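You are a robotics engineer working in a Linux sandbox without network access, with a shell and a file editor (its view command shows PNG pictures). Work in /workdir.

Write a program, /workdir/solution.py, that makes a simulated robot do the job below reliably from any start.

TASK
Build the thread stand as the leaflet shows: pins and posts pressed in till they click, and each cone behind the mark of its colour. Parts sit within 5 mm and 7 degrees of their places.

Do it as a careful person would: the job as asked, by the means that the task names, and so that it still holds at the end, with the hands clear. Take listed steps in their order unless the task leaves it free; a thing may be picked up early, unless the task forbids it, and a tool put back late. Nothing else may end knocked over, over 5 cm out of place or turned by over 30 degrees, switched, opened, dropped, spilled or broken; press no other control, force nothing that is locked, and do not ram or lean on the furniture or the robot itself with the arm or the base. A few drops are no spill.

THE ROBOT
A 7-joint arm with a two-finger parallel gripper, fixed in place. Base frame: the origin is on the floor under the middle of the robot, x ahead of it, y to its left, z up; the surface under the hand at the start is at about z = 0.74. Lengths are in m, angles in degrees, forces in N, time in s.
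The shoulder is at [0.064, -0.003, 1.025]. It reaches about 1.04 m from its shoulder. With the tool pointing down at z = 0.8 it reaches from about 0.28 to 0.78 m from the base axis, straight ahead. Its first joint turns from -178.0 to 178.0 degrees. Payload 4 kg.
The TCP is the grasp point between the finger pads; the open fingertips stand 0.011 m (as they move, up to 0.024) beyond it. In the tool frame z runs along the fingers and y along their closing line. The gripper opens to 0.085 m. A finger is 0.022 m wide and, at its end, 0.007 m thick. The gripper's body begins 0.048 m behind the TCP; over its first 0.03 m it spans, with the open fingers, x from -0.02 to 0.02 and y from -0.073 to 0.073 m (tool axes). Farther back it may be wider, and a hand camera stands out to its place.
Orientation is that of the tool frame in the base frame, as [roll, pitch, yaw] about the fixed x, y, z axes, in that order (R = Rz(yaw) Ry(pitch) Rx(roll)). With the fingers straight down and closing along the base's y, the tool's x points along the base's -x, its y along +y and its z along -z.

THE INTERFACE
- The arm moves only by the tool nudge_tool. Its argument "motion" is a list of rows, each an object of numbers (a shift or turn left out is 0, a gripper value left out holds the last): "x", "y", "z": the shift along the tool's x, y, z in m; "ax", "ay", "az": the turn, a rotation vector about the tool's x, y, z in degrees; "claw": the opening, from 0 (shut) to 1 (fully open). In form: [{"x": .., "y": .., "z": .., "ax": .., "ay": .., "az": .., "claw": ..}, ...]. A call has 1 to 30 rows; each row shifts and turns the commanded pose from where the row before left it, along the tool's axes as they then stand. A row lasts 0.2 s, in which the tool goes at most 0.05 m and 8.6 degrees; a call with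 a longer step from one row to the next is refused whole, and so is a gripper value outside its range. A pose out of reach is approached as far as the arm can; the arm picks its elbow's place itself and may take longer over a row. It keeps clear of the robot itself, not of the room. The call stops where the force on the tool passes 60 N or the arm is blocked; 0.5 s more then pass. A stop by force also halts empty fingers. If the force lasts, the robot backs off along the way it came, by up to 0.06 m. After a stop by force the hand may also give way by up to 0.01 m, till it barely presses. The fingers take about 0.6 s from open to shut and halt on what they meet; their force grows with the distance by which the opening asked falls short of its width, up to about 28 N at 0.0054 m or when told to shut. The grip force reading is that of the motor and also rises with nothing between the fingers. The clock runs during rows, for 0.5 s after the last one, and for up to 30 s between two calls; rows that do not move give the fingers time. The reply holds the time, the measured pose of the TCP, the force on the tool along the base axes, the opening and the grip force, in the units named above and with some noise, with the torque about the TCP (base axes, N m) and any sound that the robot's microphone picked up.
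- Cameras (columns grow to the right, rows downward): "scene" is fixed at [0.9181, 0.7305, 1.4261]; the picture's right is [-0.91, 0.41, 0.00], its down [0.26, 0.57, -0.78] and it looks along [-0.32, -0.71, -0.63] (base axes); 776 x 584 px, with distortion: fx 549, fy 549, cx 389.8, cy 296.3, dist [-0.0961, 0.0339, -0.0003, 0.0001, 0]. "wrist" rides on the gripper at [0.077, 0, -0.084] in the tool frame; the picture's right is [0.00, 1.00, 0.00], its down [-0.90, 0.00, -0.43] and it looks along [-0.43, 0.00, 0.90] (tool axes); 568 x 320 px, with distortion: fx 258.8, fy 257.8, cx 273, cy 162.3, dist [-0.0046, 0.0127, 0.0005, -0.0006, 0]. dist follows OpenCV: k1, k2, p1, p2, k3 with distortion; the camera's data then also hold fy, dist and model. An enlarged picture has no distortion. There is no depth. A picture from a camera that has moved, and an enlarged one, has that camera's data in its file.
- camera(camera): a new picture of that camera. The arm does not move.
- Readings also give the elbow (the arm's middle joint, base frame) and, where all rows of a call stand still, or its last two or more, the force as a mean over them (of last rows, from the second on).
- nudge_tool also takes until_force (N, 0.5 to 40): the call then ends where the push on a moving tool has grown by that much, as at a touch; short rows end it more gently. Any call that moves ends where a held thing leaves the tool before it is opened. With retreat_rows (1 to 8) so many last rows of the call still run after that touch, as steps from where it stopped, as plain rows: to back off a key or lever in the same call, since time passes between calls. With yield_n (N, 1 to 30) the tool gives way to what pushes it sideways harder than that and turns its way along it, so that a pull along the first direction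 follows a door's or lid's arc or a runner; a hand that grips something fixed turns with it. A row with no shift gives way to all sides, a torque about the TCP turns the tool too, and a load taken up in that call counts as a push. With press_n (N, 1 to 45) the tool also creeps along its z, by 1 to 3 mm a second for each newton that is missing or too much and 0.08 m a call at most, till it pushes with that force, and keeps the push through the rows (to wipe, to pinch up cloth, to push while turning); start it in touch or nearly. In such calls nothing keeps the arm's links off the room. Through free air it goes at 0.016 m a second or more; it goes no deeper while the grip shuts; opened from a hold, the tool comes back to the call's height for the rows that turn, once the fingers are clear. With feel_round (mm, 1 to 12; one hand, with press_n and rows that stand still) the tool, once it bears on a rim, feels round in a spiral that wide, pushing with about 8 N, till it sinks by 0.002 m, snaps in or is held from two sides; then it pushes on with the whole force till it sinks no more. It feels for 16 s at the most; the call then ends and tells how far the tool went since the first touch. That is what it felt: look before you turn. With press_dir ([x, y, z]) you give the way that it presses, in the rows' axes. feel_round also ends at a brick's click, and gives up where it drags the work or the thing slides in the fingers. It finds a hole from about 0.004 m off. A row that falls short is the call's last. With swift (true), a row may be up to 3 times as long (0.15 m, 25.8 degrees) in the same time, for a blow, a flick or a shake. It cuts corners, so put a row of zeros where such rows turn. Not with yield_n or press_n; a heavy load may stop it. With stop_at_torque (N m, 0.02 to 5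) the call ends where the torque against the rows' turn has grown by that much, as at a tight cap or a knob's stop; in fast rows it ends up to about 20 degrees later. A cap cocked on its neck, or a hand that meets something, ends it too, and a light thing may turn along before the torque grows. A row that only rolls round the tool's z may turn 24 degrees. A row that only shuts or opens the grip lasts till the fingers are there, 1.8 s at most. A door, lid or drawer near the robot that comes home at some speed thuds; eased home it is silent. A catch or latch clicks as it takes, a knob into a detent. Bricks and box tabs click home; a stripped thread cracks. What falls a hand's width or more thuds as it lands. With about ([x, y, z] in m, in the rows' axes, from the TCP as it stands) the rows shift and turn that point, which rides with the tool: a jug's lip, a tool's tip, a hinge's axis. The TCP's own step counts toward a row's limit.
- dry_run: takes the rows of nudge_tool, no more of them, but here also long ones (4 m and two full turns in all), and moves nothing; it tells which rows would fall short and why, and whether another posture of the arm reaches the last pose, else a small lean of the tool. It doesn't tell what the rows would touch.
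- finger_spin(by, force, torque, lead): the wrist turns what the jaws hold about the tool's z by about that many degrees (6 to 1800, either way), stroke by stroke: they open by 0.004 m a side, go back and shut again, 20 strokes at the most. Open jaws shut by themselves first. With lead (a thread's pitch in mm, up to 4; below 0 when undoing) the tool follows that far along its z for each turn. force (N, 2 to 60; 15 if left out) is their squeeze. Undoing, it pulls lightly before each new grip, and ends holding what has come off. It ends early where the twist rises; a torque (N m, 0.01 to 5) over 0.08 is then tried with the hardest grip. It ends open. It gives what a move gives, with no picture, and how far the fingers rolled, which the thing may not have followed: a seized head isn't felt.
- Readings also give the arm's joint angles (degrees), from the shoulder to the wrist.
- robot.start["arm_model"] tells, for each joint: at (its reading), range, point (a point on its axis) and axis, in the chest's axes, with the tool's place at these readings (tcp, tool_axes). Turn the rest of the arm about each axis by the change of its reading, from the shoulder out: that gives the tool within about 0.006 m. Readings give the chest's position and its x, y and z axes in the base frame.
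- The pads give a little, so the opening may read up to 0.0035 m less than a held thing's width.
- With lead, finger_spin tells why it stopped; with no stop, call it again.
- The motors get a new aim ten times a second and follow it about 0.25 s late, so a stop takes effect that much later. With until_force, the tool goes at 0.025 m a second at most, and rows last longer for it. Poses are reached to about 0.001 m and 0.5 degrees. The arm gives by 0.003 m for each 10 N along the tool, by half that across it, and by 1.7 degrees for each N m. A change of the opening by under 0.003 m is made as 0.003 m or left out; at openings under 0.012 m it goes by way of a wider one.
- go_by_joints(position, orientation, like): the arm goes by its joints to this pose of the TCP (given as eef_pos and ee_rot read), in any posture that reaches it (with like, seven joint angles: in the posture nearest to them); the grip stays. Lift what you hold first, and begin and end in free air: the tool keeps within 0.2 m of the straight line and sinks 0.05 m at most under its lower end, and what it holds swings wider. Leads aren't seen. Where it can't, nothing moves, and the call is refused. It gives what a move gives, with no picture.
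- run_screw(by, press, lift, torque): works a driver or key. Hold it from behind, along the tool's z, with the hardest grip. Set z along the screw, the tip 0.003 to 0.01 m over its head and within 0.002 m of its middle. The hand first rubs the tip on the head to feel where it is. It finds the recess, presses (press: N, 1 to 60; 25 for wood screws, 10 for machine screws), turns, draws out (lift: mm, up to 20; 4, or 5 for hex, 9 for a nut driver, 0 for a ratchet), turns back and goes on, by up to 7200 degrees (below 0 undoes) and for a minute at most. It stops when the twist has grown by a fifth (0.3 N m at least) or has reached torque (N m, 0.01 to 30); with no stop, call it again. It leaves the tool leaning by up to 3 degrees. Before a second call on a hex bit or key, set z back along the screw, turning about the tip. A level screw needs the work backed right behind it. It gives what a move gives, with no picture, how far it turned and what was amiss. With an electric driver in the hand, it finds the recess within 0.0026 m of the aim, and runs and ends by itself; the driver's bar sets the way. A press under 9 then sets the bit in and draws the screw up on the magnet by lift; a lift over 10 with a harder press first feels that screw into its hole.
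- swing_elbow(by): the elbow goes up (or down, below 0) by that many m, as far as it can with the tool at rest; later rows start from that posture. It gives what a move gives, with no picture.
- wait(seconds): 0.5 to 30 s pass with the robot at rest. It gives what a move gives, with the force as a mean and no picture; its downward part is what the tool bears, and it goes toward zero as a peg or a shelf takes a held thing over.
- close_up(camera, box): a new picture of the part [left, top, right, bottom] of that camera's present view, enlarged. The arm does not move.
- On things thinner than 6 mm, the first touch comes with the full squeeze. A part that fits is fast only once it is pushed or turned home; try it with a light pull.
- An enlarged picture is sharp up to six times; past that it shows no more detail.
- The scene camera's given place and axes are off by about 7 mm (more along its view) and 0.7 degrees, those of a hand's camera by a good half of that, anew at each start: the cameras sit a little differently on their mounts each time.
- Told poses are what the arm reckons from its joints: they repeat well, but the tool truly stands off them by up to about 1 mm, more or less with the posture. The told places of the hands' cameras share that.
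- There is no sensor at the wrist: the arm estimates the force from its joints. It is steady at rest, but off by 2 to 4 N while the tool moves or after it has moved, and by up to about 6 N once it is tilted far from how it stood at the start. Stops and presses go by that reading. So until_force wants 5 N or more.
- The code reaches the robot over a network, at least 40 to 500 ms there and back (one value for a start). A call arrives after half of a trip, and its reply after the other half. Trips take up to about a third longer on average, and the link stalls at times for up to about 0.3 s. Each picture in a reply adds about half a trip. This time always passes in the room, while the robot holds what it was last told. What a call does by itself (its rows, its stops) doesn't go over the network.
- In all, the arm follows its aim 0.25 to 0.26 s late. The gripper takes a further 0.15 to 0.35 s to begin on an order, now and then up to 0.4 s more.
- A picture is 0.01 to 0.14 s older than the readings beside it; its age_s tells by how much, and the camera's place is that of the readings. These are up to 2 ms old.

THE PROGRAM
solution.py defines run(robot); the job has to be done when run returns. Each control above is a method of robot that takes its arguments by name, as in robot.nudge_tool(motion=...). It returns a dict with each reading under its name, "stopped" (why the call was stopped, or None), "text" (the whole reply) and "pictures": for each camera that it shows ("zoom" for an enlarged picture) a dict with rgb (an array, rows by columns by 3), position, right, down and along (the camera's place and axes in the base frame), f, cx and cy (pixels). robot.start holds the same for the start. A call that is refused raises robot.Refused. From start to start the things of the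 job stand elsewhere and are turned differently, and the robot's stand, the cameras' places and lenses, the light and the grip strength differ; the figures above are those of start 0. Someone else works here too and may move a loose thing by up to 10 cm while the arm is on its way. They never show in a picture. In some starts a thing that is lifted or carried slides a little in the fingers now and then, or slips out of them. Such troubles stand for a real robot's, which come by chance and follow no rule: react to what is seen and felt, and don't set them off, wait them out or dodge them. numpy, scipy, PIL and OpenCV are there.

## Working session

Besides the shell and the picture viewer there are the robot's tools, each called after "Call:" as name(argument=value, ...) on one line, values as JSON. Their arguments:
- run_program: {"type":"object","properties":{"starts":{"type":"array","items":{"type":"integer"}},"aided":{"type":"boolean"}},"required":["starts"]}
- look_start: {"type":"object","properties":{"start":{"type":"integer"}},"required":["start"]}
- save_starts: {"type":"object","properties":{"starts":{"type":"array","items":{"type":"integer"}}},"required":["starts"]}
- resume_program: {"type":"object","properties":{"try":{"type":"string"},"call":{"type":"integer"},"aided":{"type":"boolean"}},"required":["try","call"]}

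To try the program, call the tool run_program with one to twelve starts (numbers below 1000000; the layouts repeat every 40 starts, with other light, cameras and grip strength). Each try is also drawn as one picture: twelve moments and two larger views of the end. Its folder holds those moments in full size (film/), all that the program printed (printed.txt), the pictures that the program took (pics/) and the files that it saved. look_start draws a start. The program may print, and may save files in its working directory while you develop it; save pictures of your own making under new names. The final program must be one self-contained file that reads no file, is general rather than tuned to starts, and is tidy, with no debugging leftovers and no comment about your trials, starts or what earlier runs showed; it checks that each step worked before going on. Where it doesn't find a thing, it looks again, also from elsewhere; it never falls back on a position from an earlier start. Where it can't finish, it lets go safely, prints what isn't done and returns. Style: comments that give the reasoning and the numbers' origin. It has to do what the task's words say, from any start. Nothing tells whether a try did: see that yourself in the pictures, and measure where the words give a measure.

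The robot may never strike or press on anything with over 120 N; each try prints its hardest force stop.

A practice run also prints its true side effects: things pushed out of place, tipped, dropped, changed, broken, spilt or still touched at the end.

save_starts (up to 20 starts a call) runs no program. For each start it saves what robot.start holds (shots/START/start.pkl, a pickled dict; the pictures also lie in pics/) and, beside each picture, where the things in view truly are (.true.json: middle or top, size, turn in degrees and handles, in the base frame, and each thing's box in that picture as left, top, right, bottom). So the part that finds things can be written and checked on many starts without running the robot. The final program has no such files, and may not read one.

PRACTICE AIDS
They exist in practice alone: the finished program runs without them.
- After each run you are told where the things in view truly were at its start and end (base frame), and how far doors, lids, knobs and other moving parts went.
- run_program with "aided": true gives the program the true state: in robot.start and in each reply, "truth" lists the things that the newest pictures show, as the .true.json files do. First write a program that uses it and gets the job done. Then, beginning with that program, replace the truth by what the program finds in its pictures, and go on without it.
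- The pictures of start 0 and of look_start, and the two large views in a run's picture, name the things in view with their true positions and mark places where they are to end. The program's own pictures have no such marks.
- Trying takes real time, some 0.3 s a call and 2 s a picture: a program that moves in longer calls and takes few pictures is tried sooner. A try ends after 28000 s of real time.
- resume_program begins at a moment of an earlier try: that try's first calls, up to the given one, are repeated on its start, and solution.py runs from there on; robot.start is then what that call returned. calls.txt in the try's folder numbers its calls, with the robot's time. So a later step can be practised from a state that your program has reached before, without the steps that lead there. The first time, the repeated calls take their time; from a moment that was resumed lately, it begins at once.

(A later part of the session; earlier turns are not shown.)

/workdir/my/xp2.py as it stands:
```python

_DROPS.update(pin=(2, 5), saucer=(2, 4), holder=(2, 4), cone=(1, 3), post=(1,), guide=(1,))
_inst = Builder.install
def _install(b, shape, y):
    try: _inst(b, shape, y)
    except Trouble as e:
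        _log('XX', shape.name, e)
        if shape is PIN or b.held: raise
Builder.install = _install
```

View /workdir/my/a.png

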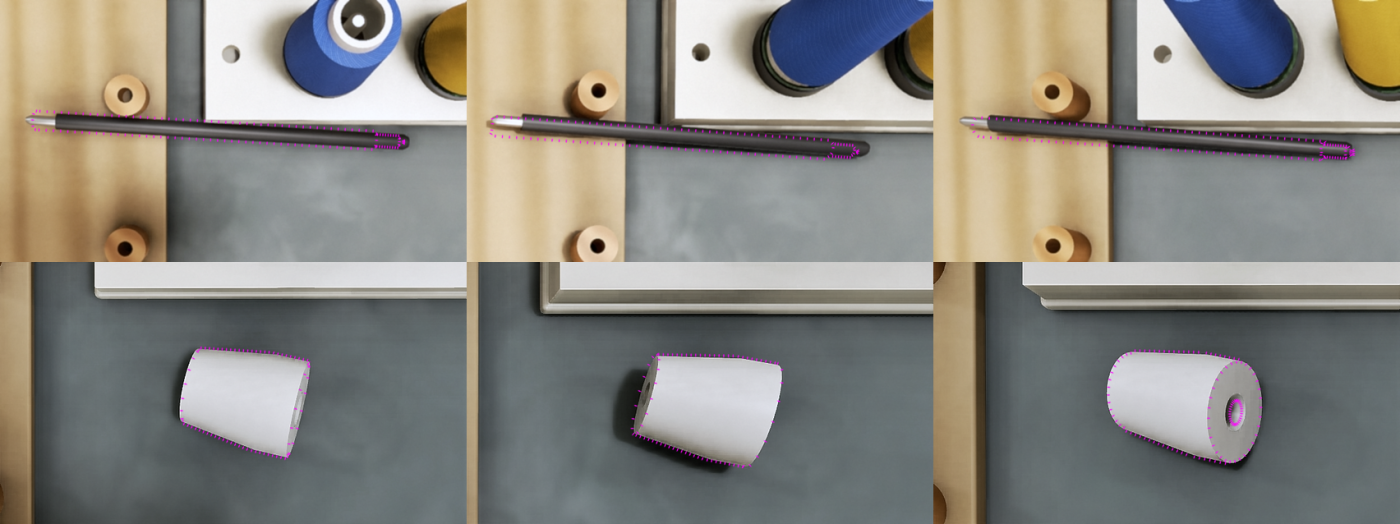

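```bash
cd /workdir/my; wc -l p*.py dev.py xp2.py; cat mk.sh; cat p1.py
```

```text
  389 p1.py
  235 p2.py
  177 p3.py
  669 p4.py
   85 dev.py
    9 xp2.py
 1564 total
cd /workdir/my; cat p1.py p2.py p3.py p4.py > final.py; if [ "$1" = final ]; then cp final.py ../solution.py; else cat final.py dev.py > ../solution.py; fi; python -m py_compile ../solution.py; rm -rf ../__pycache__
"""Builds the thread stand: pins, saucers, holders, cones, posts and the guide, in the leaflet's order.

Everything is found with the wrist camera, whose mount is first calibrated on the holes of the base.
Parts are spotted by colour and then measured by fitting their outlines to enlarged pictures: before
each grasp, again in the hand together with their seat, and once more after they are let go.
Lengths are in m (tables of shapes in mm), angles in degrees, forces in N.
"""
import itertools

import cv2
import numpy as np
from scipy.optimize import least_squares
from scipy.spatial.transform import Rotation

MM = 0.001
X, Y, UP = np.eye(3)

TABLE = 0.740                   # from the task
BOARD = TABLE + 0.008           # top of the two boards that the parts come on
DECK = TABLE + 0.022            # top of the base
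ROD_FOOT = DECK - 0.014         # the base's holes are 14 mm deep


# ---------------------------------------------------------------- geometry

def turn(vector):
    return Rotation.from_rotvec(vector, degrees=True).as_matrix()


def turn_vector(matrix):
    return Rotation.from_matrix(matrix).as_rotvec(degrees=True)


def length(v):
    return np.linalg.norm(v, axis=-1)


def unit(v):
    return v / np.maximum(length(v), 1e-12)[..., None]


def bearing(v):
    return np.degrees(np.arctan2(v[1], v[0]))


def wrapped(angle):
    return (angle + 180) % 360 - 180


def yaw_of(axes):
    """The yaw of tool axes, as `hand` takes it."""
    return wrapped(bearing(axes[:, 1]) + 90)


def hand(yaw, tilt):
    """Tool axes with the camera towards `yaw` and the wrist leaning back from it by `tilt`."""
    return turn(yaw * UP) @ turn(-tilt * Y) @ np.diag([1.0, -1.0, -1.0])


# ---------------------------------------------------------------- the parts

def circle(x, y, z, r, sign, count=32):
    """Edge points as rows of (place, tangent, sign). Sign: 1 bright inside, -1 dark inside, 0 either."""
    a = np.arange(count) * 2 * np.pi / count
    c, s, one = np.cos(a), np.sin(a), np.ones(count)
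    return np.c_[x + r * c, y + r * s, z * one, -s, c, 0 * one, sign * one]


def line(start, end, sign, count):
    """Edge points along a line whose inside is to its left."""
    start, end = np.array(start), np.array(end)
    places = np.linspace(start, end, 2 * count + 1)[1::2]
    return np.c_[places, np.tile([*unit(end - start), sign], (count, 1))]


class Round:
    """A turned part: its profile as (height, radius), the rings that show as (height, radius, sign),
    and the radii of those that show only on its underside."""

    def __init__(self, name, profile, rings, underside=()):
        self.name = name
        self.h, self.r = np.array(profile, float).T * MM
        self.height = self.h[-1]
        self.rings = np.vstack([circle(0, 0, h * MM, r * MM, sign) for h, r, sign in rings])
        self.underside = [circle(0, 0, 0, r * MM, 0) for r in underside]
        heights = np.linspace(0, self.height, int(self.height / 0.008) + 2)
        self.spine = np.c_[0 * heights, 0 * heights, heights]

    def distance(self, p):
        """Distance of points in the part's frame from its surface, below 0 inside."""
        out = length(p[..., :2]) - np.interp(p[..., 2], self.h, self.r)
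        beyond = np.maximum(-p[..., 2], p[..., 2] - self.height)
        return np.where((out > 0) & (beyond > 0), np.hypot(out, beyond), np.maximum(out, beyond))

    def balls(self):
        """Balls that trace the surface, as rows of (place, radius)."""
        rims = [circle(0, 0, h, np.interp(h, self.h, self.r) - 0.003, 0, 12)[:, :3] for h in self.spine[:, 2]]
        places = self.spine if self.r.max() < 0.006 else np.vstack(rims)
        places = np.c_[places[:, :2], np.clip(places[:, 2], 0.004, self.height - 0.004)]
        return np.c_[places, np.full(len(places), 0.004)]

    def edges(self, eye):
        """The rings and the flanks' silhouettes that show from `eye`."""
        rows = np.vstack([self.rings] + (self.underside if eye[2] < 0 else []))
        side_on = abs(unit(eye - self.height / 2 * UP)[2]) < 0.5
        if side_on:     # rings are then mere lines, and the holes in its ends don't show
            rim = length(rows[:, :2]) > 0.6 * np.interp(rows[:, 2], self.h, self.r)
            rows = rows[rim][::2 if self.r.max() > 0.006 else 4] * [1, 1, 1, 1, 1, 1, 0]
        rows = [rows]
        for h0, h1, r0, r1 in zip(self.h, self.h[1:], self.r, self.r[1:]):
            # A sight line grazes a conical flank at this angle from the eye's side.
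            cosine = (r0 + (r1 - r0) * (eye[2] - h0) / (h1 - h0)) / max(length(eye[:2]), 1e-6)
            if h1 - h0 > 0.008 and abs(cosine) < 0.95:
                for side in (1, -1):
                    out = turn((bearing(eye) + side * np.degrees(np.arccos(cosine))) * UP) @ X
                    ends = [r0 * out + h0 * UP, r1 * out + h1 * UP][::side]
                    seen = length(np.cross(ends[1] - ends[0], unit(eye - ends[0])))
                    rows.append(line(*ends, 0, min(int(seen / 0.0015), 48 if side_on else 24)))
        rows = np.vstack(rows)
        rays = rows[:, None, :3] + unit(eye - rows[:, :3])[:, None] * np.geomspace(0.001, 0.2, 20)[:, None]
        return rows[self.distance(rays).min(1) > -0.0001]


class Bar:
    """A flat part that is long along its y: its size, the size of its top, and edge points on that top."""

    def __init__(self, name, size, top, sign, details):
        self.name, self.size, self.details = name, np.array(size) * MM, np.vstack(details)
        self.height = self.size[2]
        x, y = np.array(top) * MM / 2
        corners = np.array([[x, -y, 0], [x, y, 0], [-x, y, 0], [-x, -y, 0]]) + self.height * UP
        self.sides = np.vstack([line(a, b, sign, int(length(b - a) / 0.008))
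                                for a, b in zip(corners, np.roll(corners, -1, 0))])
        self.spine = np.linspace([0, -y, self.height / 2], [0, y, self.height / 2], 30)

    def distance(self, p):
        out = np.abs(p - self.height / 2 * UP) - self.size / 2
        return length(np.maximum(out, 0)) + np.minimum(out.max(-1), 0)

    def balls(self):
        half = self.height / 2
        return np.array([[*(p + s * (self.size[0] / 2 - half) * X), half] for p in self.spine for s in (1, -1)])

    def edges(self, eye):
        """A side whose wall shows is left out: there the wall's foot is the stronger edge."""
        facing = (np.cross(self.sides[:, 3:6], UP) * unit(eye - self.sides[:, :3])).sum(1)
        return np.vstack([self.sides[facing < 0.03], self.details])


class Easel:
    """The leaflet on its easel, as a wedge that rises towards the robot from its lower edge."""
    name, height, slope = 'leaflet', 0.27, np.radians(62)

    def distance(self, p):
        face = p[..., 0] * np.sin(self.slope) + p[..., 2] * np.cos(self.slope)
        crest = np.hypot(np.maximum(p[..., 0] + self.height / np.tan(self.slope), 0), p[..., 2] - self.height)
        return np.maximum(np.where(p[..., 2] > self.height, crest, face), np.abs(p[..., 1]) - 0.31)


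# All measured in calibrated enlarged pictures. The base's marks are on its +x side; its holes are
# 4 mm off the middle, away from them.
PIN_HOLES = (0.078, 0.0, -0.078)
POST_HOLES = (0.135, -0.135)
HOLE_ROW = -0.004
HOLES = {**{y: 4.5 for y in PIN_HOLES}, **{y: 5.5 for y in POST_HOLES}}       # radii
BASE = Bar('base', (90, 304, 22), (86, 300), 1,
           [circle(HOLE_ROW, y, 0.022, r * MM, -1, 16) for y, r in HOLES.items()]
           + [line([0.030, y + 0.016, 0.022], [0.030, y - 0.016, 0.022], -1, 6) for y in PIN_HOLES])
GUIDE = Bar('guide', (22, 292, 10), (22, 292), 0,
            [circle(0, y, 0.010, r * MM, 0, 16) for y in PIN_HOLES for r in (6, 2.8)]
            + [circle(0, y, 0.010, 3.6 * MM, 0, 16) for y in POST_HOLES])
PIN = Round('pin', [(0, 2.5), (3, 4), (122, 4), (125, 2.5)], [(125, 2.5, 0), (122, 4, 0), (3, 4, 0)])
POST = Round('post', [(0, 3.5), (3, 5), (215, 5), (215.01, 3), (230, 3), (233, 1.5)],
             [(215, 5, -1), (215, 3, 1), (230, 3, 0), (233, 1.5, 1), (3, 5, 0)])
SAUCER = Round('saucer', [(0, 27), (9, 27), (9.01, 25.5), (11, 25.5)], [(11, 25.5, 1), (11, 4.6, 0), (9, 27, 0)],
               underside=(27, 4.6))
HOLDER = Round('holder', [(0, 17.5), (14, 17.5), (40, 13.5)], [(40, 13.5, 1), (40, 4.6, 0), (0, 17.5, 0)],
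               underside=(4.6,))
CONES = {colour: Round(colour + ' cone', [(0, 23), (8, 23), (8.01, 26), (97, 19.5), (100, 13.5), (110, 12.5)],
                       [(110, 12.5, 0), (110, 9.5, -1), (97, 19.5, 0), (8.01, 26, 0)], underside=(23,))
         for colour in ('red', 'yellow', 'blue')}
SOCKET = Round('socket', [(0, 12), (22, 12)], [(22, 12, 0), (0, 12, 0)])
RODS = (PIN, POST)


class Thing:
    """A shape at a place: the middle of its foot and its axes. Below `floor` it is hidden in something."""

    def __init__(self, shape, foot, axes=np.eye(3), floor=0.0):
        self.shape, self.foot, self.axes, self.floor = shape, np.array(foot, float), axes, floor

    def point(self, local):
        return self.foot + np.asarray(local) @ self.axes.T

    def local(self, points):
        return (points - self.foot) @ self.axes

    def distance(self, points):
        return self.shape.distance(self.local(points))

    def balls(self):
        balls = self.shape.balls()
        return np.c_[self.point(balls[:, :3]), balls[:, 3]]

    @property
    def top(self):
        return self.point(self.shape.height * UP)

    @property
    def middle(self):
        return self.point(self.shape.height / 2 * UP)

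    @property
    def lowest(self):
        balls = self.balls()
        return (balls[:, 2] - balls[:, 3]).min()

    @property
    def lean(self):
        return np.degrees(np.arccos(np.clip(self.axes[2, 2], -1, 1)))

    @property
    def lying(self):
        return 45 < self.lean < 135

    def edges(self, eye):
        rows = self.shape.edges(self.local(eye))
        rows = rows[self.point(rows[:, :3])[:, 2] > self.floor]
        return self.point(rows[:, :3]), rows[:, 3:6] @ self.axes.T, rows[:, 6]

    def moved(self, twist):
        """Shifted by twist[:3] and turned about its foot by twist[3:] (radians)."""
        return Thing(self.shape, self.foot + twist[:3], turn(np.degrees(twist[3:])) @ self.axes, self.floor)

    def shift(self, direction, sigma):
        """A freedom for `fit`: a shift that is likely to be about `sigma` long."""
        return np.r_[direction * sigma, 0, 0, 0]

    def swing(self, axis, sigma, pivot=None):
        """A freedom for `fit`: a turn about `pivot` that is likely to be about `sigma` wide."""
        spin = axis * np.radians(sigma)
        return np.r_[np.cross(spin, 0 * UP if pivot is None else self.foot - pivot), spin]


def centred(shape, middle, axes):
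    return Thing(shape, middle - shape.height / 2 * axes[:, 2], axes)


# ---------------------------------------------------------------- pictures

class Picture:
    """A picture with its camera; `mount` corrects the camera's told place and axes, `white` its colours."""

    def __init__(self, data, mount=np.zeros(6), white=np.ones(3)):
        self.rgb = (data['rgb'] / white).astype(np.float32)
        self.log = np.log(self.rgb + 12)            # contrasts in it are the same in light and in shade
        self.focal = np.array([data['f'], data.get('fy', data['f'])])
        self.centre = np.array([data['cx'], data['cy']])
        self.dist = data.get('dist', np.zeros(5))
        u, _, v = np.linalg.svd(np.array([data['right'], data['down'], data['along']]).T)
        self.told = np.array(data['position']), u @ v
        self.remount(mount)
        self.blockers = np.zeros((0, 4))            # balls (place, radius) that hide what is behind them

    def remount(self, mount):
        place, axes = self.told
        self.eye, self.axes = place + axes @ mount[:3], axes @ turn(np.degrees(mount[3:]))

    def pixel(self, points):
        d = (points - self.eye) @ self.axes
        q = d[..., :2] / np.maximum(d[..., 2:], 0.001)
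        if np.any(self.dist):
            k1, k2, p1, p2, k3 = self.dist
            x, y = q[..., 0], q[..., 1]
            r = x * x + y * y
            gain = 1 + r * (k1 + r * (k2 + r * k3))
            q = np.stack([x * gain + 2 * p1 * x * y + p2 * (r + 2 * x * x),
                          y * gain + p1 * (r + 2 * y * y) + 2 * p2 * x * y], -1)
        return q * self.focal + self.centre

    def shows(self, points, margin=3):
        uv = self.pixel(points)
        return np.all((uv > margin) & (uv < np.array(self.rgb.shape[1::-1]) - 1 - margin), -1)

    def scale(self, points):
        """Pixels per metre at these points."""
        return self.focal[0] / np.maximum((points - self.eye) @ self.axes[:, 2], 0.001)

    def hide_behind(self, things):
        self.blockers = np.vstack([self.blockers] + [t.balls() + [0, 0, 0, 0.002] for t in things])
        return self

    def hidden(self, points):
        centres, radii = self.blockers[:, :3] - self.eye, self.blockers[:, 3]
        along = unit(points - self.eye) @ centres.T
        in_line = length(centres) ** 2 - along ** 2 < radii ** 2
        return (in_line & (along > radii) & (along < length(points - self.eye)[:, None] - radii)).any(1)

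    def outline(self, thing):
        """The thing's edge points in this picture: places, pixels, outward normals and signs."""
        places, tangents, signs = thing.edges(self.eye)
        keep = self.shows(places) & ~self.hidden(places)
        places, uv = places[keep], self.pixel(places[keep])
        along = unit(self.pixel(places + 1e-5 * tangents[keep]) - uv)
        return places, uv, along[:, ::-1] * [-1, 1], signs[keep]


def sample(image, uv):
    uv = uv.astype(np.float32)
    return cv2.remap(image, uv[..., 0], uv[..., 1], cv2.INTER_LINEAR, borderMode=cv2.BORDER_REPLICATE)


def contrast(image, uv, normals, signs, blur):
    """How strong an edge with these normals and signs is at these pixels."""
    image = cv2.GaussianBlur(image, (0, 0), blur)
    step = sample(image, uv - blur * normals) - sample(image, uv + blur * normals)
    return np.where(signs == 0, length(step) / np.sqrt(3), signs * step.mean(-1))


# ---------------------------------------------------------------- fitting outlines

def displacement(thing, places, twists):
    """How far each of the twists (rows) moves each of the places, to first order."""
    return twists[:, None, :3] + np.cross(twists[:, None, 3:], places - thing.foot)


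def sweep(thing, pictures, freedoms):
    """Tries a grid over three sigmas of the freedoms; gives the amounts with the most edge under the outline."""
    outlines = [(picture, *picture.outline(thing)) for picture in pictures]
    outlines = [o for o in outlines if len(o[1])]
    if not outlines:
        return np.zeros(len(freedoms))
    travel = 6 * np.max([length(p.pixel(places + displacement(thing, places, freedoms)) - uv).max(1)
                         for p, places, uv, _, _ in outlines], 0)
    pitch = max(1.5, (np.prod(travel + 1) / 6000) ** (1 / len(freedoms)))       # pixels between tries
    grid = np.array(list(itertools.product(*[np.linspace(-3, 3, int(t / pitch) // 2 * 2 + 3) for t in travel])))
    total = np.zeros(len(grid))
    for picture, places, _, normals, signs in outlines:
        uv = picture.pixel(places + displacement(thing, places, grid @ freedoms))
        total += np.tanh(contrast(picture.log, uv, normals, signs, max(1.0, pitch / 2)) / 0.15).sum(1)
    return grid[np.argmax(total * (1 - 0.005 * (grid ** 2).sum(1)))]


def nearest_edges(picture, uv, normals, signs, reach):
    """For each outline point, how far along its normal the best edge is (pixels) and how sure it is."""
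    offsets = np.arange(-2 * np.ceil(reach) - 2, 2 * np.ceil(reach) + 2.1) / 2
    tries = uv + offsets[:, None, None] * normals
    steepness = contrast(picture.rgb, tries, normals, signs, 1.0)       # the log would shift a blurred edge
    strength = contrast(picture.log, tries[1:-1], normals, signs, 1.0)
    before, middle, after = steepness[:-2], steepness[1:-1], steepness[2:]
    peaks = (middle >= before) & (middle > after) & (strength > 0.03)   # 3 % is above the grain
    sure = np.tanh(strength / 0.15) * peaks
    best = np.argmax(sure * np.exp(-(offsets[1:-1, None] / reach) ** 2), 0), np.arange(len(uv))
    fine = 0.25 * (before - after)[best] / np.minimum((before - 2 * middle + after)[best], -1e-6)
    return offsets[1:-1][best[0]] + np.clip(fine, -0.25, 0.25), sure[best]


def fit(thing, pictures, freedoms, swept=2):
    """Moves the thing by its freedoms till its outline lies on edges; the first `swept` are searched widely.

    Gives the moved thing and the share of its outline that found an edge.
    """
    freedoms = np.array(freedoms)
    amounts = np.zeros(len(freedoms))
    if swept:
        amounts[:swept] = sweep(thing, pictures, freedoms[:swept])
    for reach in (6, 4, 3, 2, 2, 2):
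        trial = thing.moved(amounts @ freedoms)
        slopes, misses, sure, slack = [], [], [], []
        for picture in pictures:
            places, uv, normals, signs = picture.outline(trial)
            if len(uv):
                nudged = picture.pixel(places + 0.01 * displacement(trial, places, freedoms))
                slopes.append(((nudged - uv) * normals).sum(-1).T / 0.01)
                miss, certainty = nearest_edges(picture, uv, normals, signs, reach)
                misses.append(miss)
                sure.append(certainty)
                slack.append(0.6 + 0.00012 * picture.scale(places))     # grain, and 0.12 mm for the shapes
        if not slopes:
            return thing, 0.0
        slopes, misses, sure, slack = map(np.concatenate, (slopes, misses, sure, slack))
        step = np.zeros(len(freedoms))
        for width in (reach / 2, 1, 0.5, 0.5):
            # Points count for a third, since neighbours err alike; far ones are another thing's edges.
            weights = sure / slack ** 2 / 3 / (1 + ((misses - slopes @ step) / (width * slack)) ** 2)
            weighted = slopes.T * weights
            step = np.linalg.solve(weighted @ slopes + np.eye(len(step)), weighted @ misses - amounts)
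        amounts += step
    return thing.moved(amounts @ freedoms), np.mean((sure > 0) & (np.abs(misses - slopes @ step) < slack))
```

```bash
cd /workdir/my; cat p2.py
```

```text
# ---------------------------------------------------------------- spotting things by colour

CELL = 0.0015                   # of the plan views: about a pixel of a survey picture


def ramp(value, none, full):
    return np.clip((value - none) / (full - none), 0, 1)


def paint(picture, name):
    """How much each pixel looks like that paint, from 0 to 1.

    The ramps lie between the paints' log ratios of red and of blue to green (with the base taken as
    white), and their log brightness against the picture's median, which is the table's.
    """
    red, blue = picture.log[..., 0] - picture.log[..., 1], picture.log[..., 2] - picture.log[..., 1]
    light = picture.log.mean(2) - np.median(picture.log.mean(2))
    tests = {'white': [ramp(light, 0.15, 0.35), ramp(blue, -0.16, -0.08), ramp(np.abs(red), 0.2, 0.12)],
             'red': [ramp(red, 0.5, 0.7)],
             'yellow': [ramp(blue, -0.42, -0.58), ramp(red, 0.45, 0.35), ramp(light, -0.8, -0.5)],
             'blue': [ramp(blue, 0.2, 0.35)],
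             'green': [ramp(red, -0.1, -0.18), ramp(blue, -0.1, -0.18)],
             # The guide's gloss trades colour for brightness.
             'teal': [ramp(light / 2 - red, 0.16, 0.24), ramp(red, -0.02, -0.06), ramp(np.abs(blue), 0.18, 0.1)],
             'wood': [ramp(blue, -0.08, -0.14), ramp(blue, -0.7, -0.6), ramp(red, 0.0, 0.04), ramp(red, 0.55, 0.45)]}
    if name == 'copper':            # the sockets: only a little redder than the wood around them
        wood = cv2.erode(paint(picture, 'wood'), np.ones((3, 3)))
        around = cv2.GaussianBlur(red * wood, (0, 0), 12) / (cv2.GaussianBlur(wood, (0, 0), 12) + 1e-3)
        return wood * np.clip((red - around) / 0.15, -1, 1)
    if name == 'thin':              # bare rods and holes: unlike both sides 9 pixels (10 mm) off, which are alike
        log, scores = cv2.GaussianBlur(picture.log, (0, 0), 0.8), []
        for step in ((0, 9), (6, 6), (9, 0), (6, -6)):
            one, other = np.roll(log, step, (0, 1)), np.roll(log, np.negative(step), (0, 1))
            scores.append(np.minimum(length(log - one), length(log - other)) - length(one - other))
        return ramp(np.max(scores, 0), 0.02, 0.35).astype(np.float32)
    return np.min(tests[name], 0).astype(np.float32)


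def white_of(picture):
    """The colour of white in a picture of the base: that of its palest pixels."""
    pixels = picture.rgb.reshape(-1, 3)
    white = np.median(pixels[pixels.min(1) >= np.percentile(pixels.min(1), 95)], 0)
    return white / white.mean()


def grid(half):
    steps = np.arange(-round(half / CELL), round(half / CELL) + 1) * CELL
    return np.stack(np.meshgrid(steps, steps, [0.0], indexing='ij'), -1)[:, :, 0]


def band(inner, outer, towards=None):
    """A ring between two radii (mm), or its quarter towards a bearing."""
    places = grid(outer * MM) / MM
    ring = (length(places) >= inner) & (length(places) <= outer)
    return ring if towards is None else ring & (unit(places) @ turn(towards * UP) @ X > 0.7)


def strip(width, span, axes, rim=0):
    """A rectangle along the axes' y, or, with `rim`, a frame that wide and 4 mm outside it."""
    beyond = (np.abs(grid((span / 2 + width / 2 + rim + 4) * MM) @ axes)[..., :2] / MM - [width / 2, span / 2]).max(-1)
    return (beyond > 4) & (beyond <= 4 + rim) if rim else beyond <= 0


def spots(picture, image, z, patterns, least):
    """Places at height z where the image is higher in a pattern's first mask than in all its others.

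    Gives (place, index of the pattern), the clearest first.
    """
    middle = picture.eye + picture.axes[:, 2] * (z - picture.eye[2]) / picture.axes[2, 2]
    places = middle + grid(0.39)
    plan = sample(image, picture.pixel(places)) * picture.shows(places, 0).astype(np.float32)
    scores = []
    for masks in patterns:
        means = [cv2.filter2D(plan, -1, (m / m.sum()).astype(np.float32), borderType=cv2.BORDER_CONSTANT)
                 for m in masks]
        scores.append(means[0] - np.max(means[1:], 0))
    which, score = np.argmax(scores, 0), np.max(scores, 0) * picture.shows(places, 8)
    found = []
    while score.max() > least and len(found) < 8:
        best = np.unravel_index(score.argmax(), score.shape)
        found.append((places[best], which[best], score[best]))
        score[length(places - places[best]) < max(0.025, 0.4 * CELL * len(patterns[0][0]))] = 0
    return found


def on_level(thing, sigma):
    """The freedoms of a thing that stands on a level top."""
    turning = [thing.swing(UP, 1.5, thing.middle)] if isinstance(thing.shape, Bar) or thing.lying else []
    return [thing.shift(X, sigma), thing.shift(Y, sigma)] + turning


# For each round part: its paint, the height (mm) that is looked at, the band of radii that shows the
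# paint there, the bands that don't, and the least difference between them.
LOOKS = {**{cone: (colour, 99, [(15, 18.5), (0, 9)], 0.48) for colour, cone in CONES.items()},
         SAUCER: ('green', 11, [(7, 23), (30, 35)], 0.55),
         HOLDER: ('white', 40, [(6, 11), (0, 2.5), (22, 27)], 0.62),
         SOCKET: ('copper', 14, [(0, 12)] + [(17, 24, a) for a in range(0, 360, 45)], 0.15)}


def covered(picture, things):
    """The pixels that these things fill, with a margin of 4 pixels."""
    mask = np.zeros(picture.rgb.shape[:2], np.uint8)
    for thing in things:
        uv = picture.pixel(thing.balls()[:, :3])
        hull = cv2.convexHull(np.clip(uv, -5000, 5000).astype(np.int32))
        cv2.fillConvexPoly(mask, hull, 1)
        cv2.polylines(mask, [hull], True, 1, 8)
    return mask > 0


def find_standing(picture, shape, others):
    """The round things of this shape that stand in the picture, apart from the known `others`."""
    colour, height, bands, least = LOOKS[shape]
    image = paint(picture, colour) * ~covered(picture, others)
    found = spots(picture, image, BOARD + height * MM, [[band(*b) for b in bands]], least)
    return [Thing(shape, place - height * MM * UP) for place, _, _ in found]


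# How each part shows from above when it has fallen: a paint, the width and length (mm) of the patch that
# has it, and the angles between its axis and the vertical that go with that look.
FALLEN = {PIN: [('thin', 6, 120, [90])],
          POST: [('thin', 7, 220, [90])],
          SAUCER: [('green', 36, 36, [0]), ('thin', 6, 6, [180])],
          HOLDER: [('white', 26, 32, [90, 0, 180]), ('thin', 6, 6, [0, 180])],
          GUIDE: [('teal', 18, 280, [0])],
          **{cone: [(colour, 40, 84, [90, 0])] for colour, cone in CONES.items()}}


def changes(picture, before):
    """How much each pixel has changed since an earlier picture from the same place, from 0 to 1."""
    now, then = (cv2.GaussianBlur(p.log, (0, 0), 0.8) for p in (picture, before))
    now = now - np.median(now - then, (0, 1))
    near = np.ones((3, 3))          # the arm comes back to about a pixel
    excess = np.maximum(now - cv2.dilate(then, near), cv2.erode(then, near) - now).max(2)
    return cv2.dilate(ramp(excess, 0.04, 0.12), np.ones((5, 5)))


def find_fallen(picture, before, shape, others):
    """New patches that may be a fallen part of this shape; for each, the ways in which it may lie there."""
    new = changes(picture, before) * ~covered(picture, others)
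    for colour, width, span, leans in FALLEN[shape]:
        headings = [turn(a * UP) for a in range(-90, 90, 1 + 300 // span)]     # 3 mm apart at the ends
        patterns = [[strip(width, span, axes), strip(width, span, axes, rim=5)] for axes in headings]
        ways = range(0, 360, 45 if shape is HOLDER else 180)
        for place, which, _ in spots(picture, paint(picture, colour) * new, TABLE + 0.02, patterns, 0.25)[:3]:
            yield [centred(shape, place, headings[which] @ turn(way * UP) @ turn(lean * X))
                   for lean in leans for way in (ways if lean == 90 else [0])]


def measure_fallen(guess, pictures):
    """The pose near a rough guess that fits the pictures, and its share.

    The first picture, from above, gives the place and the heading; the others then give height and slope.
    """
    sight = unit(guess.middle - pictures[0].eye)
    across = unit(np.cross(sight, guess.axes[:, 2 if guess.lying else 1]))
    along = np.cross(sight, across)
    half = length(guess.balls()[:, :3] - guess.middle).max()
    spin = np.degrees(0.004 / half)
    part, _ = fit(guess, pictures[:1], [guess.shift(across, 0.003), guess.swing(sight, spin, guess.middle),
                                        guess.shift(along, 0.004)], swept=2 if half > 0.1 else 3)
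    along = part.axes[:, 2] if part.lying else along
    part, _ = fit(part, pictures[:1], [part.shift(along, 0.1 * half), part.shift(across, 0.001)], swept=1)
    for wide in (1, 0.3):
        slopes = [part.swing(axis, 8 * wide, part.middle) for axis in (across, along)]
        part, share = fit(part, pictures, [part.shift(sight, 0.012 * wide), *slopes, part.shift(across, 0.002),
                                           part.shift(along, 0.002), part.swing(sight, spin, part.middle)], swept=3)
    return part, share


def find_bar(picture, shape, colour, z):
    """The base or the guide with its foot at height z, its +x side away from the robot; None if not seen."""
    width, span, _ = shape.size / MM
    headings = [turn(a * UP) for a in range(-90, 90, 3)]
    patterns = [[strip(width - 4, span, axes), strip(width, span, axes, rim=8)] for axes in headings]
    for place, which, _ in spots(picture, paint(picture, colour), z + shape.height, patterns, 0.4)[:1]:
        thing = Thing(shape, place - shape.height * UP, headings[which])
        thing, share = fit(thing, [picture], on_level(thing, 0.004), swept=3)
        if share > 0.4 and picture.shows(thing.point(shape.spine)).all():
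            return thing
    return None


def find_leaflet(picture, base):
    """The leaflet's lower edge: the sharpest step from dark to pale on the way from the base to the robot."""
    xs = np.arange(base.foot[0] - 0.07, 0.3, -0.002)
    places = np.stack(np.meshgrid(xs, np.linspace(-0.05, 0.05, 21), [TABLE], indexing='ij'), -1)[:, :, 0]
    light = np.median(sample(picture.log, picture.pixel(places)).mean(2), 1)
    steps = [light[i:i + 8].mean() - light[max(i - 25, 0):i].max() for i in range(1, len(xs) - 8)]
    return Thing(Easel(), [xs[1 + np.argmax(steps)] + 0.004, 0, TABLE])


def read_marks(picture, base):
    """Which pin hole has which colour in front of it; empty if three marks aren't on the base's +x side."""
    places = base.point([[[0.036, y + along, BASE.height] for along in np.linspace(-0.01, 0.01, 9)] for y in PIN_HOLES])
    shares = {colour: sample(paint(picture, colour), picture.pixel(places)).mean(1) for colour in CONES}
    marks = {PIN_HOLES[share.argmax()]: colour for colour, share in shares.items() if share.max() > 0.4}
    return marks if len(marks) == len(CONES) else {}


def find_hole(picture, base, y):
    """The middle of the mouth of one of the base's holes; None if it isn't seen."""
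    radius = HOLES[y]
    mouth = Thing(Round('hole', [(0, radius), (0.01, radius)], [(0.01, radius, -1)]),
                  base.point([HOLE_ROW, y, BASE.height]))
    sight = mouth.foot - picture.eye
    # Blur and glare change the hole's apparent size, so it may slide along the line of sight in the fit.
    seen, share = fit(mouth, [picture], on_level(mouth, 0.001) + [mouth.shift(sight, 0.1)])
    ray = seen.foot - picture.eye
    return picture.eye + ray * sight[2] / ray[2] if share > 0.65 else None


def find_mount(pictures, base):
    """How the camera truly sits on the hand: so that all the pictures agree on where the base's holes are."""
    sightings = []
    for picture in pictures:
        seen, _ = fit(base, [picture], on_level(base, 0.004) + [base.shift(UP, 0.005)], swept=4)
        mouths = {y: find_hole(picture, seen, y) for y in HOLES}
        sightings += [(picture, y, picture.pixel(mouth)) for y, mouth in mouths.items() if mouth is not None]
    if len(sightings) < 3 * len(pictures):
        return None

    def misses(unknowns):
        mount, (x, y, spin) = unknowns[:6], unknowns[6:]
        moved = base.moved(np.array([x, y, 0, 0, 0, spin]))
        for picture in pictures:
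            picture.remount(mount)
        pixels = [p.pixel(moved.point([HOLE_ROW, y, BASE.height])) - uv for p, y, uv in sightings]
        # The task gives the mount to about 4 mm, more along the view, and 0.4 degrees; holes show to 0.2 pixels.
        return np.r_[np.ravel(pixels) / 0.2, mount[:3] / [0.004, 0.004, 0.007], mount[3:] / np.radians(0.4)]

    result = least_squares(misses, np.zeros(9), x_scale=MM, loss='soft_l1', f_scale=2)
    return result.x[:6] if np.median(np.abs(result.fun)) < 2 else None
```

```bash
cd /workdir/my; cat p3.py
```

```text
# ---------------------------------------------------------------- the arm

class Trouble(Exception):
    """A step did not go as planned."""


class Stuck(Trouble):
    """The arm did not get where it was sent."""


OPEN = 0.085


def fingertip(width):
    """How far the fingertips stand beyond the TCP: they swing on 57 mm links, from 24 mm shut to 11 mm open."""
    return 0.0245 - 0.0571 + np.sqrt(0.0571 ** 2 - (width / 2 - 0.005) ** 2)


def hand_balls(width):
    """The hand as balls (place in the tool frame, radius), from the task's figures and pictures of it."""
    tip, y, balls = fingertip(width), width / 2, []

    def add(start, end, radius, count):
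        balls.extend([*p, radius] for p in np.linspace(start, end, count))

    for side in (1, -1):
        for x in (0.007, -0.007):
            add([x, side * (y + 0.004), tip - 0.004], [x, side * (y + 0.004), tip - 0.036], 0.004, 6)    # pad
            add([x, side * (y + 0.023), tip - 0.046],
                [x, side * (0.046 + 0.23 * width), -0.07 - 0.2 * width], 0.008, 6)                      # outer link
            add([1.7 * x, side * (y + 0.008), tip - 0.046], [1.7 * x, side * 0.013, -0.075], 0.008, 6)   # inner link
        add([0, side * (y + 0.007), tip - 0.012], [0, side * (y + 0.012), tip - 0.04], 0.007, 4)        # finger
    add([0, -0.022, -0.068], [0, 0.022, -0.068], 0.02, 3)           # palm
    add([0, 0, -0.098], [0, 0, -0.135], 0.04, 3)                    # body
    add([0, 0, -0.16], [0, 0, -0.28], 0.046, 5)                     # wrist
    add([0, 0, -0.31], [0, 0, -0.31], 0.07, 1)
    add([0.085, 0, -0.099], [0.085, 0, -0.099], 0.023, 1)           # camera and its bracket
    add([0.05, 0, -0.105], [0.065, 0, -0.105], 0.011, 2)
    add([0.055, -0.03, -0.155], [0.055, 0.03, -0.155], 0.02, 4)
    add([-0.048, 0, -0.088], [-0.048, 0, -0.102], 0.02, 2)          # plug
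    return np.array(balls)


def between(start, end, shares):
    """Poses on the straight way between two poses (place, axes)."""
    spin = turn_vector(start[1].T @ end[1])
    return [(start[0] + (end[0] - start[0]) * s, start[1] @ turn(spin * s)) for s in shares]


def steps_for(start, end, step, degrees):
    return int(max(length(end[0] - start[0]) / step, length(turn_vector(start[1].T @ end[1])) / degrees)) + 1


class Arm:
    """Moves to poses in the base frame and takes pictures."""

    def __init__(self, robot):
        self.robot = robot
        self.holding = self.clicked = False
        self.mount, self.white = np.zeros(6), np.ones(3)
        self.read(robot.start)
        self.aim = self.place, self.axes
        self.lens = self.picture()
        self.lens_on_tool = self.axes.T @ (self.lens.eye - self.place), self.axes.T @ self.lens.axes
        model = robot.start['arm_model']
        shoulder, elbow, wrist = np.array(model['point'])[[1, 3, 5]]
        self.shoulder = np.array(robot.start['chest position']) + model['point'][0] + (shoulder - model['point'][0]) * UP
        self.upper_arm, self.forearm = length(elbow - shoulder), length(wrist - elbow)
        self.arm_length = self.upper_arm + self.forearm
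        self.hand_length = length(wrist - model['tcp'])

    def call(self, control, **arguments):
        try:
            return getattr(self.robot, control)(**arguments)
        except self.robot.Refused as refusal:
            raise Trouble(f'{control} was refused: {refusal}') from None

    def read(self, reply):
        self.place = np.array(reply['eef_pos'])
        self.axes = Rotation.from_euler('xyz', reply['ee_rot'], degrees=True).as_matrix()
        self.force, self.width = np.array(reply['contact_force']), reply['width']
        self.clicked |= any(word in row for row in reply['text'].splitlines() if row.startswith('heard')
                            for word in ('snap', 'click'))

    def spare_reach(self, place, axes):
        return self.arm_length - length(place - self.hand_length * axes[:, 2] - self.shoulder)

    def forearm_balls(self, place, axes):
        """The forearm as balls, from the wrist on, with the elbow straight up."""
        wrist = place - self.hand_length * axes[:, 2]
        span, back = length(self.shoulder - wrist), unit(self.shoulder - wrist)
        cosine = np.clip((span ** 2 + self.forearm ** 2 - self.upper_arm ** 2) / (2 * span * self.forearm), -1, 1)
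        towards = cosine * back + np.sqrt(1 - cosine ** 2) * unit(UP - back[2] * back)
        return np.c_[wrist + np.outer([0.08, 0.14, 0.2], towards), np.full(3, 0.05)]

    def joints_allow(self, place, axes):
        """The wrist bends by 117 degrees and rolls by 175 at most; some of both is kept in hand."""
        near, _, far = self.forearm_balls(place, axes)[:, :3]
        return (unit(near - far) @ axes[:, 2] > np.cos(np.radians(105))
                and abs(wrapped(yaw_of(axes) - bearing(place))) < 140)

    def move(self, place, axes=None, step=0.04, width=None, touch=None, loaded=False):
        """Goes straight to the pose. With `touch` (N) it stops at a touch and tells whether there was one."""
        goal = np.array(place, float), self.aim[1] if axes is None else axes
        count = int(1.5 * steps_for(self.aim, goal, step, 7) + 0.5)     # easing makes the middle rows 1.5 times longer
        shares = np.linspace(0, 1, count + 1)
        poses = between(self.aim, goal, shares if touch else shares ** 2 * (3 - 2 * shares))
        rows = []
        for (p0, a0), (p1, a1) in zip(poses, poses[1:]):
            values = map(float, [*(a0.T @ (p1 - p0)), *turn_vector(a0.T @ a1)])
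            rows.append(dict(zip(('x', 'y', 'z', 'ax', 'ay', 'az'), values)))
            if width is not None:
                rows[-1]['claw'] = min(width / OPEN, 1.0)
        for first in range(0, count, 30):
            reply = self.call('nudge_tool', motion=rows[first:first + 30], **({'until_force': touch} if touch else {}))
            self.read(reply)
            if reply['stopped']:
                break
        stopped = reply['stopped']
        if stopped:
            self.aim = self.place, self.axes
        elif loaded:
            self.aim = goal
        else:
            # Rows are relative, so the aim is reckoned; in free air the readings take out its drift.
            self.aim = between(goal, (self.place, self.axes), [0.4])[0]
        if self.holding and (self.width < self.holding - 0.006 or 'left the tool' in (stopped or '')):
            self.holding = False
            raise Trouble('it slipped out of the fingers')
        if not (touch or loaded) and (stopped or length(self.place - goal[0]) > 0.008):
            self.aim = self.place, self.axes
            raise Stuck('the arm did not get there: ' + (stopped or 'it fell short'))
        return bool(stopped)

    def settle(self, place, axes):
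        """Goes to the pose and takes up the half millimetre by which the arm stops short."""
        self.move(place, axes, step=0.015)
        for _ in range(3):
            if length((place - self.place)[:2]) < 0.0003 and length(turn_vector(axes.T @ self.axes)) < 0.2:
                break
            self.aim = self.place, self.axes
            self.move(place, axes, loaded=True)

    def grip(self, width):
        self.holding = False
        self.read(self.call('nudge_tool', motion=[{'claw': min(width / OPEN, 1.0)}]))

    def unfold(self):
        """From any starting posture to one with the elbow up and every joint mid-range, high over the table."""
        self.move([*self.place[:2], max(self.place[2], 1.15)], width=OPEN, loaded=True)
        angles = Rotation.from_matrix(hand(0, 25)).as_euler('xyz', degrees=True)
        self.read(self.call('go_by_joints', position=[0.58, 0, 1.15], orientation=list(angles),
                            like=[0, 15, 0, 80, 0, 60, 0]))
        self.aim = self.place, self.axes

    def picture(self, box=None):
        if box is None:
            data = self.call('camera', camera='wrist')['pictures']['wrist']
        else:
            data = self.call('close_up', camera='wrist', box=[int(round(v)) for v in box])['pictures']['zoom']
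        picture, balls = Picture(data, self.mount, self.white), hand_balls(self.width)
        picture.blockers = np.c_[self.place + balls[:, :3] @ self.axes.T, balls[:, 3]]
        return picture

    def close_up(self, points, margin):
        """An enlarged picture that shows these points and `margin` around them."""
        self.lens.told = self.place + self.axes @ self.lens_on_tool[0], self.axes @ self.lens_on_tool[1]
        self.lens.remount(self.mount)
        points = np.atleast_2d(points)
        uv, pad = self.lens.pixel(points), margin * self.lens.scale(points)[:, None]
        size = np.array(self.lens.rgb.shape[1::-1])
        low, high = np.clip((uv - pad).min(0), 0, size), np.clip((uv + pad).max(0), 0, size)
        half = size / 2 * np.clip(((high - low) / size).max(), 1 / 6, 1)        # sharp up to six times
        middle = np.clip((low + high) / 2, half, size - half)
        return self.picture([*(middle - half), *(middle + half)])
```

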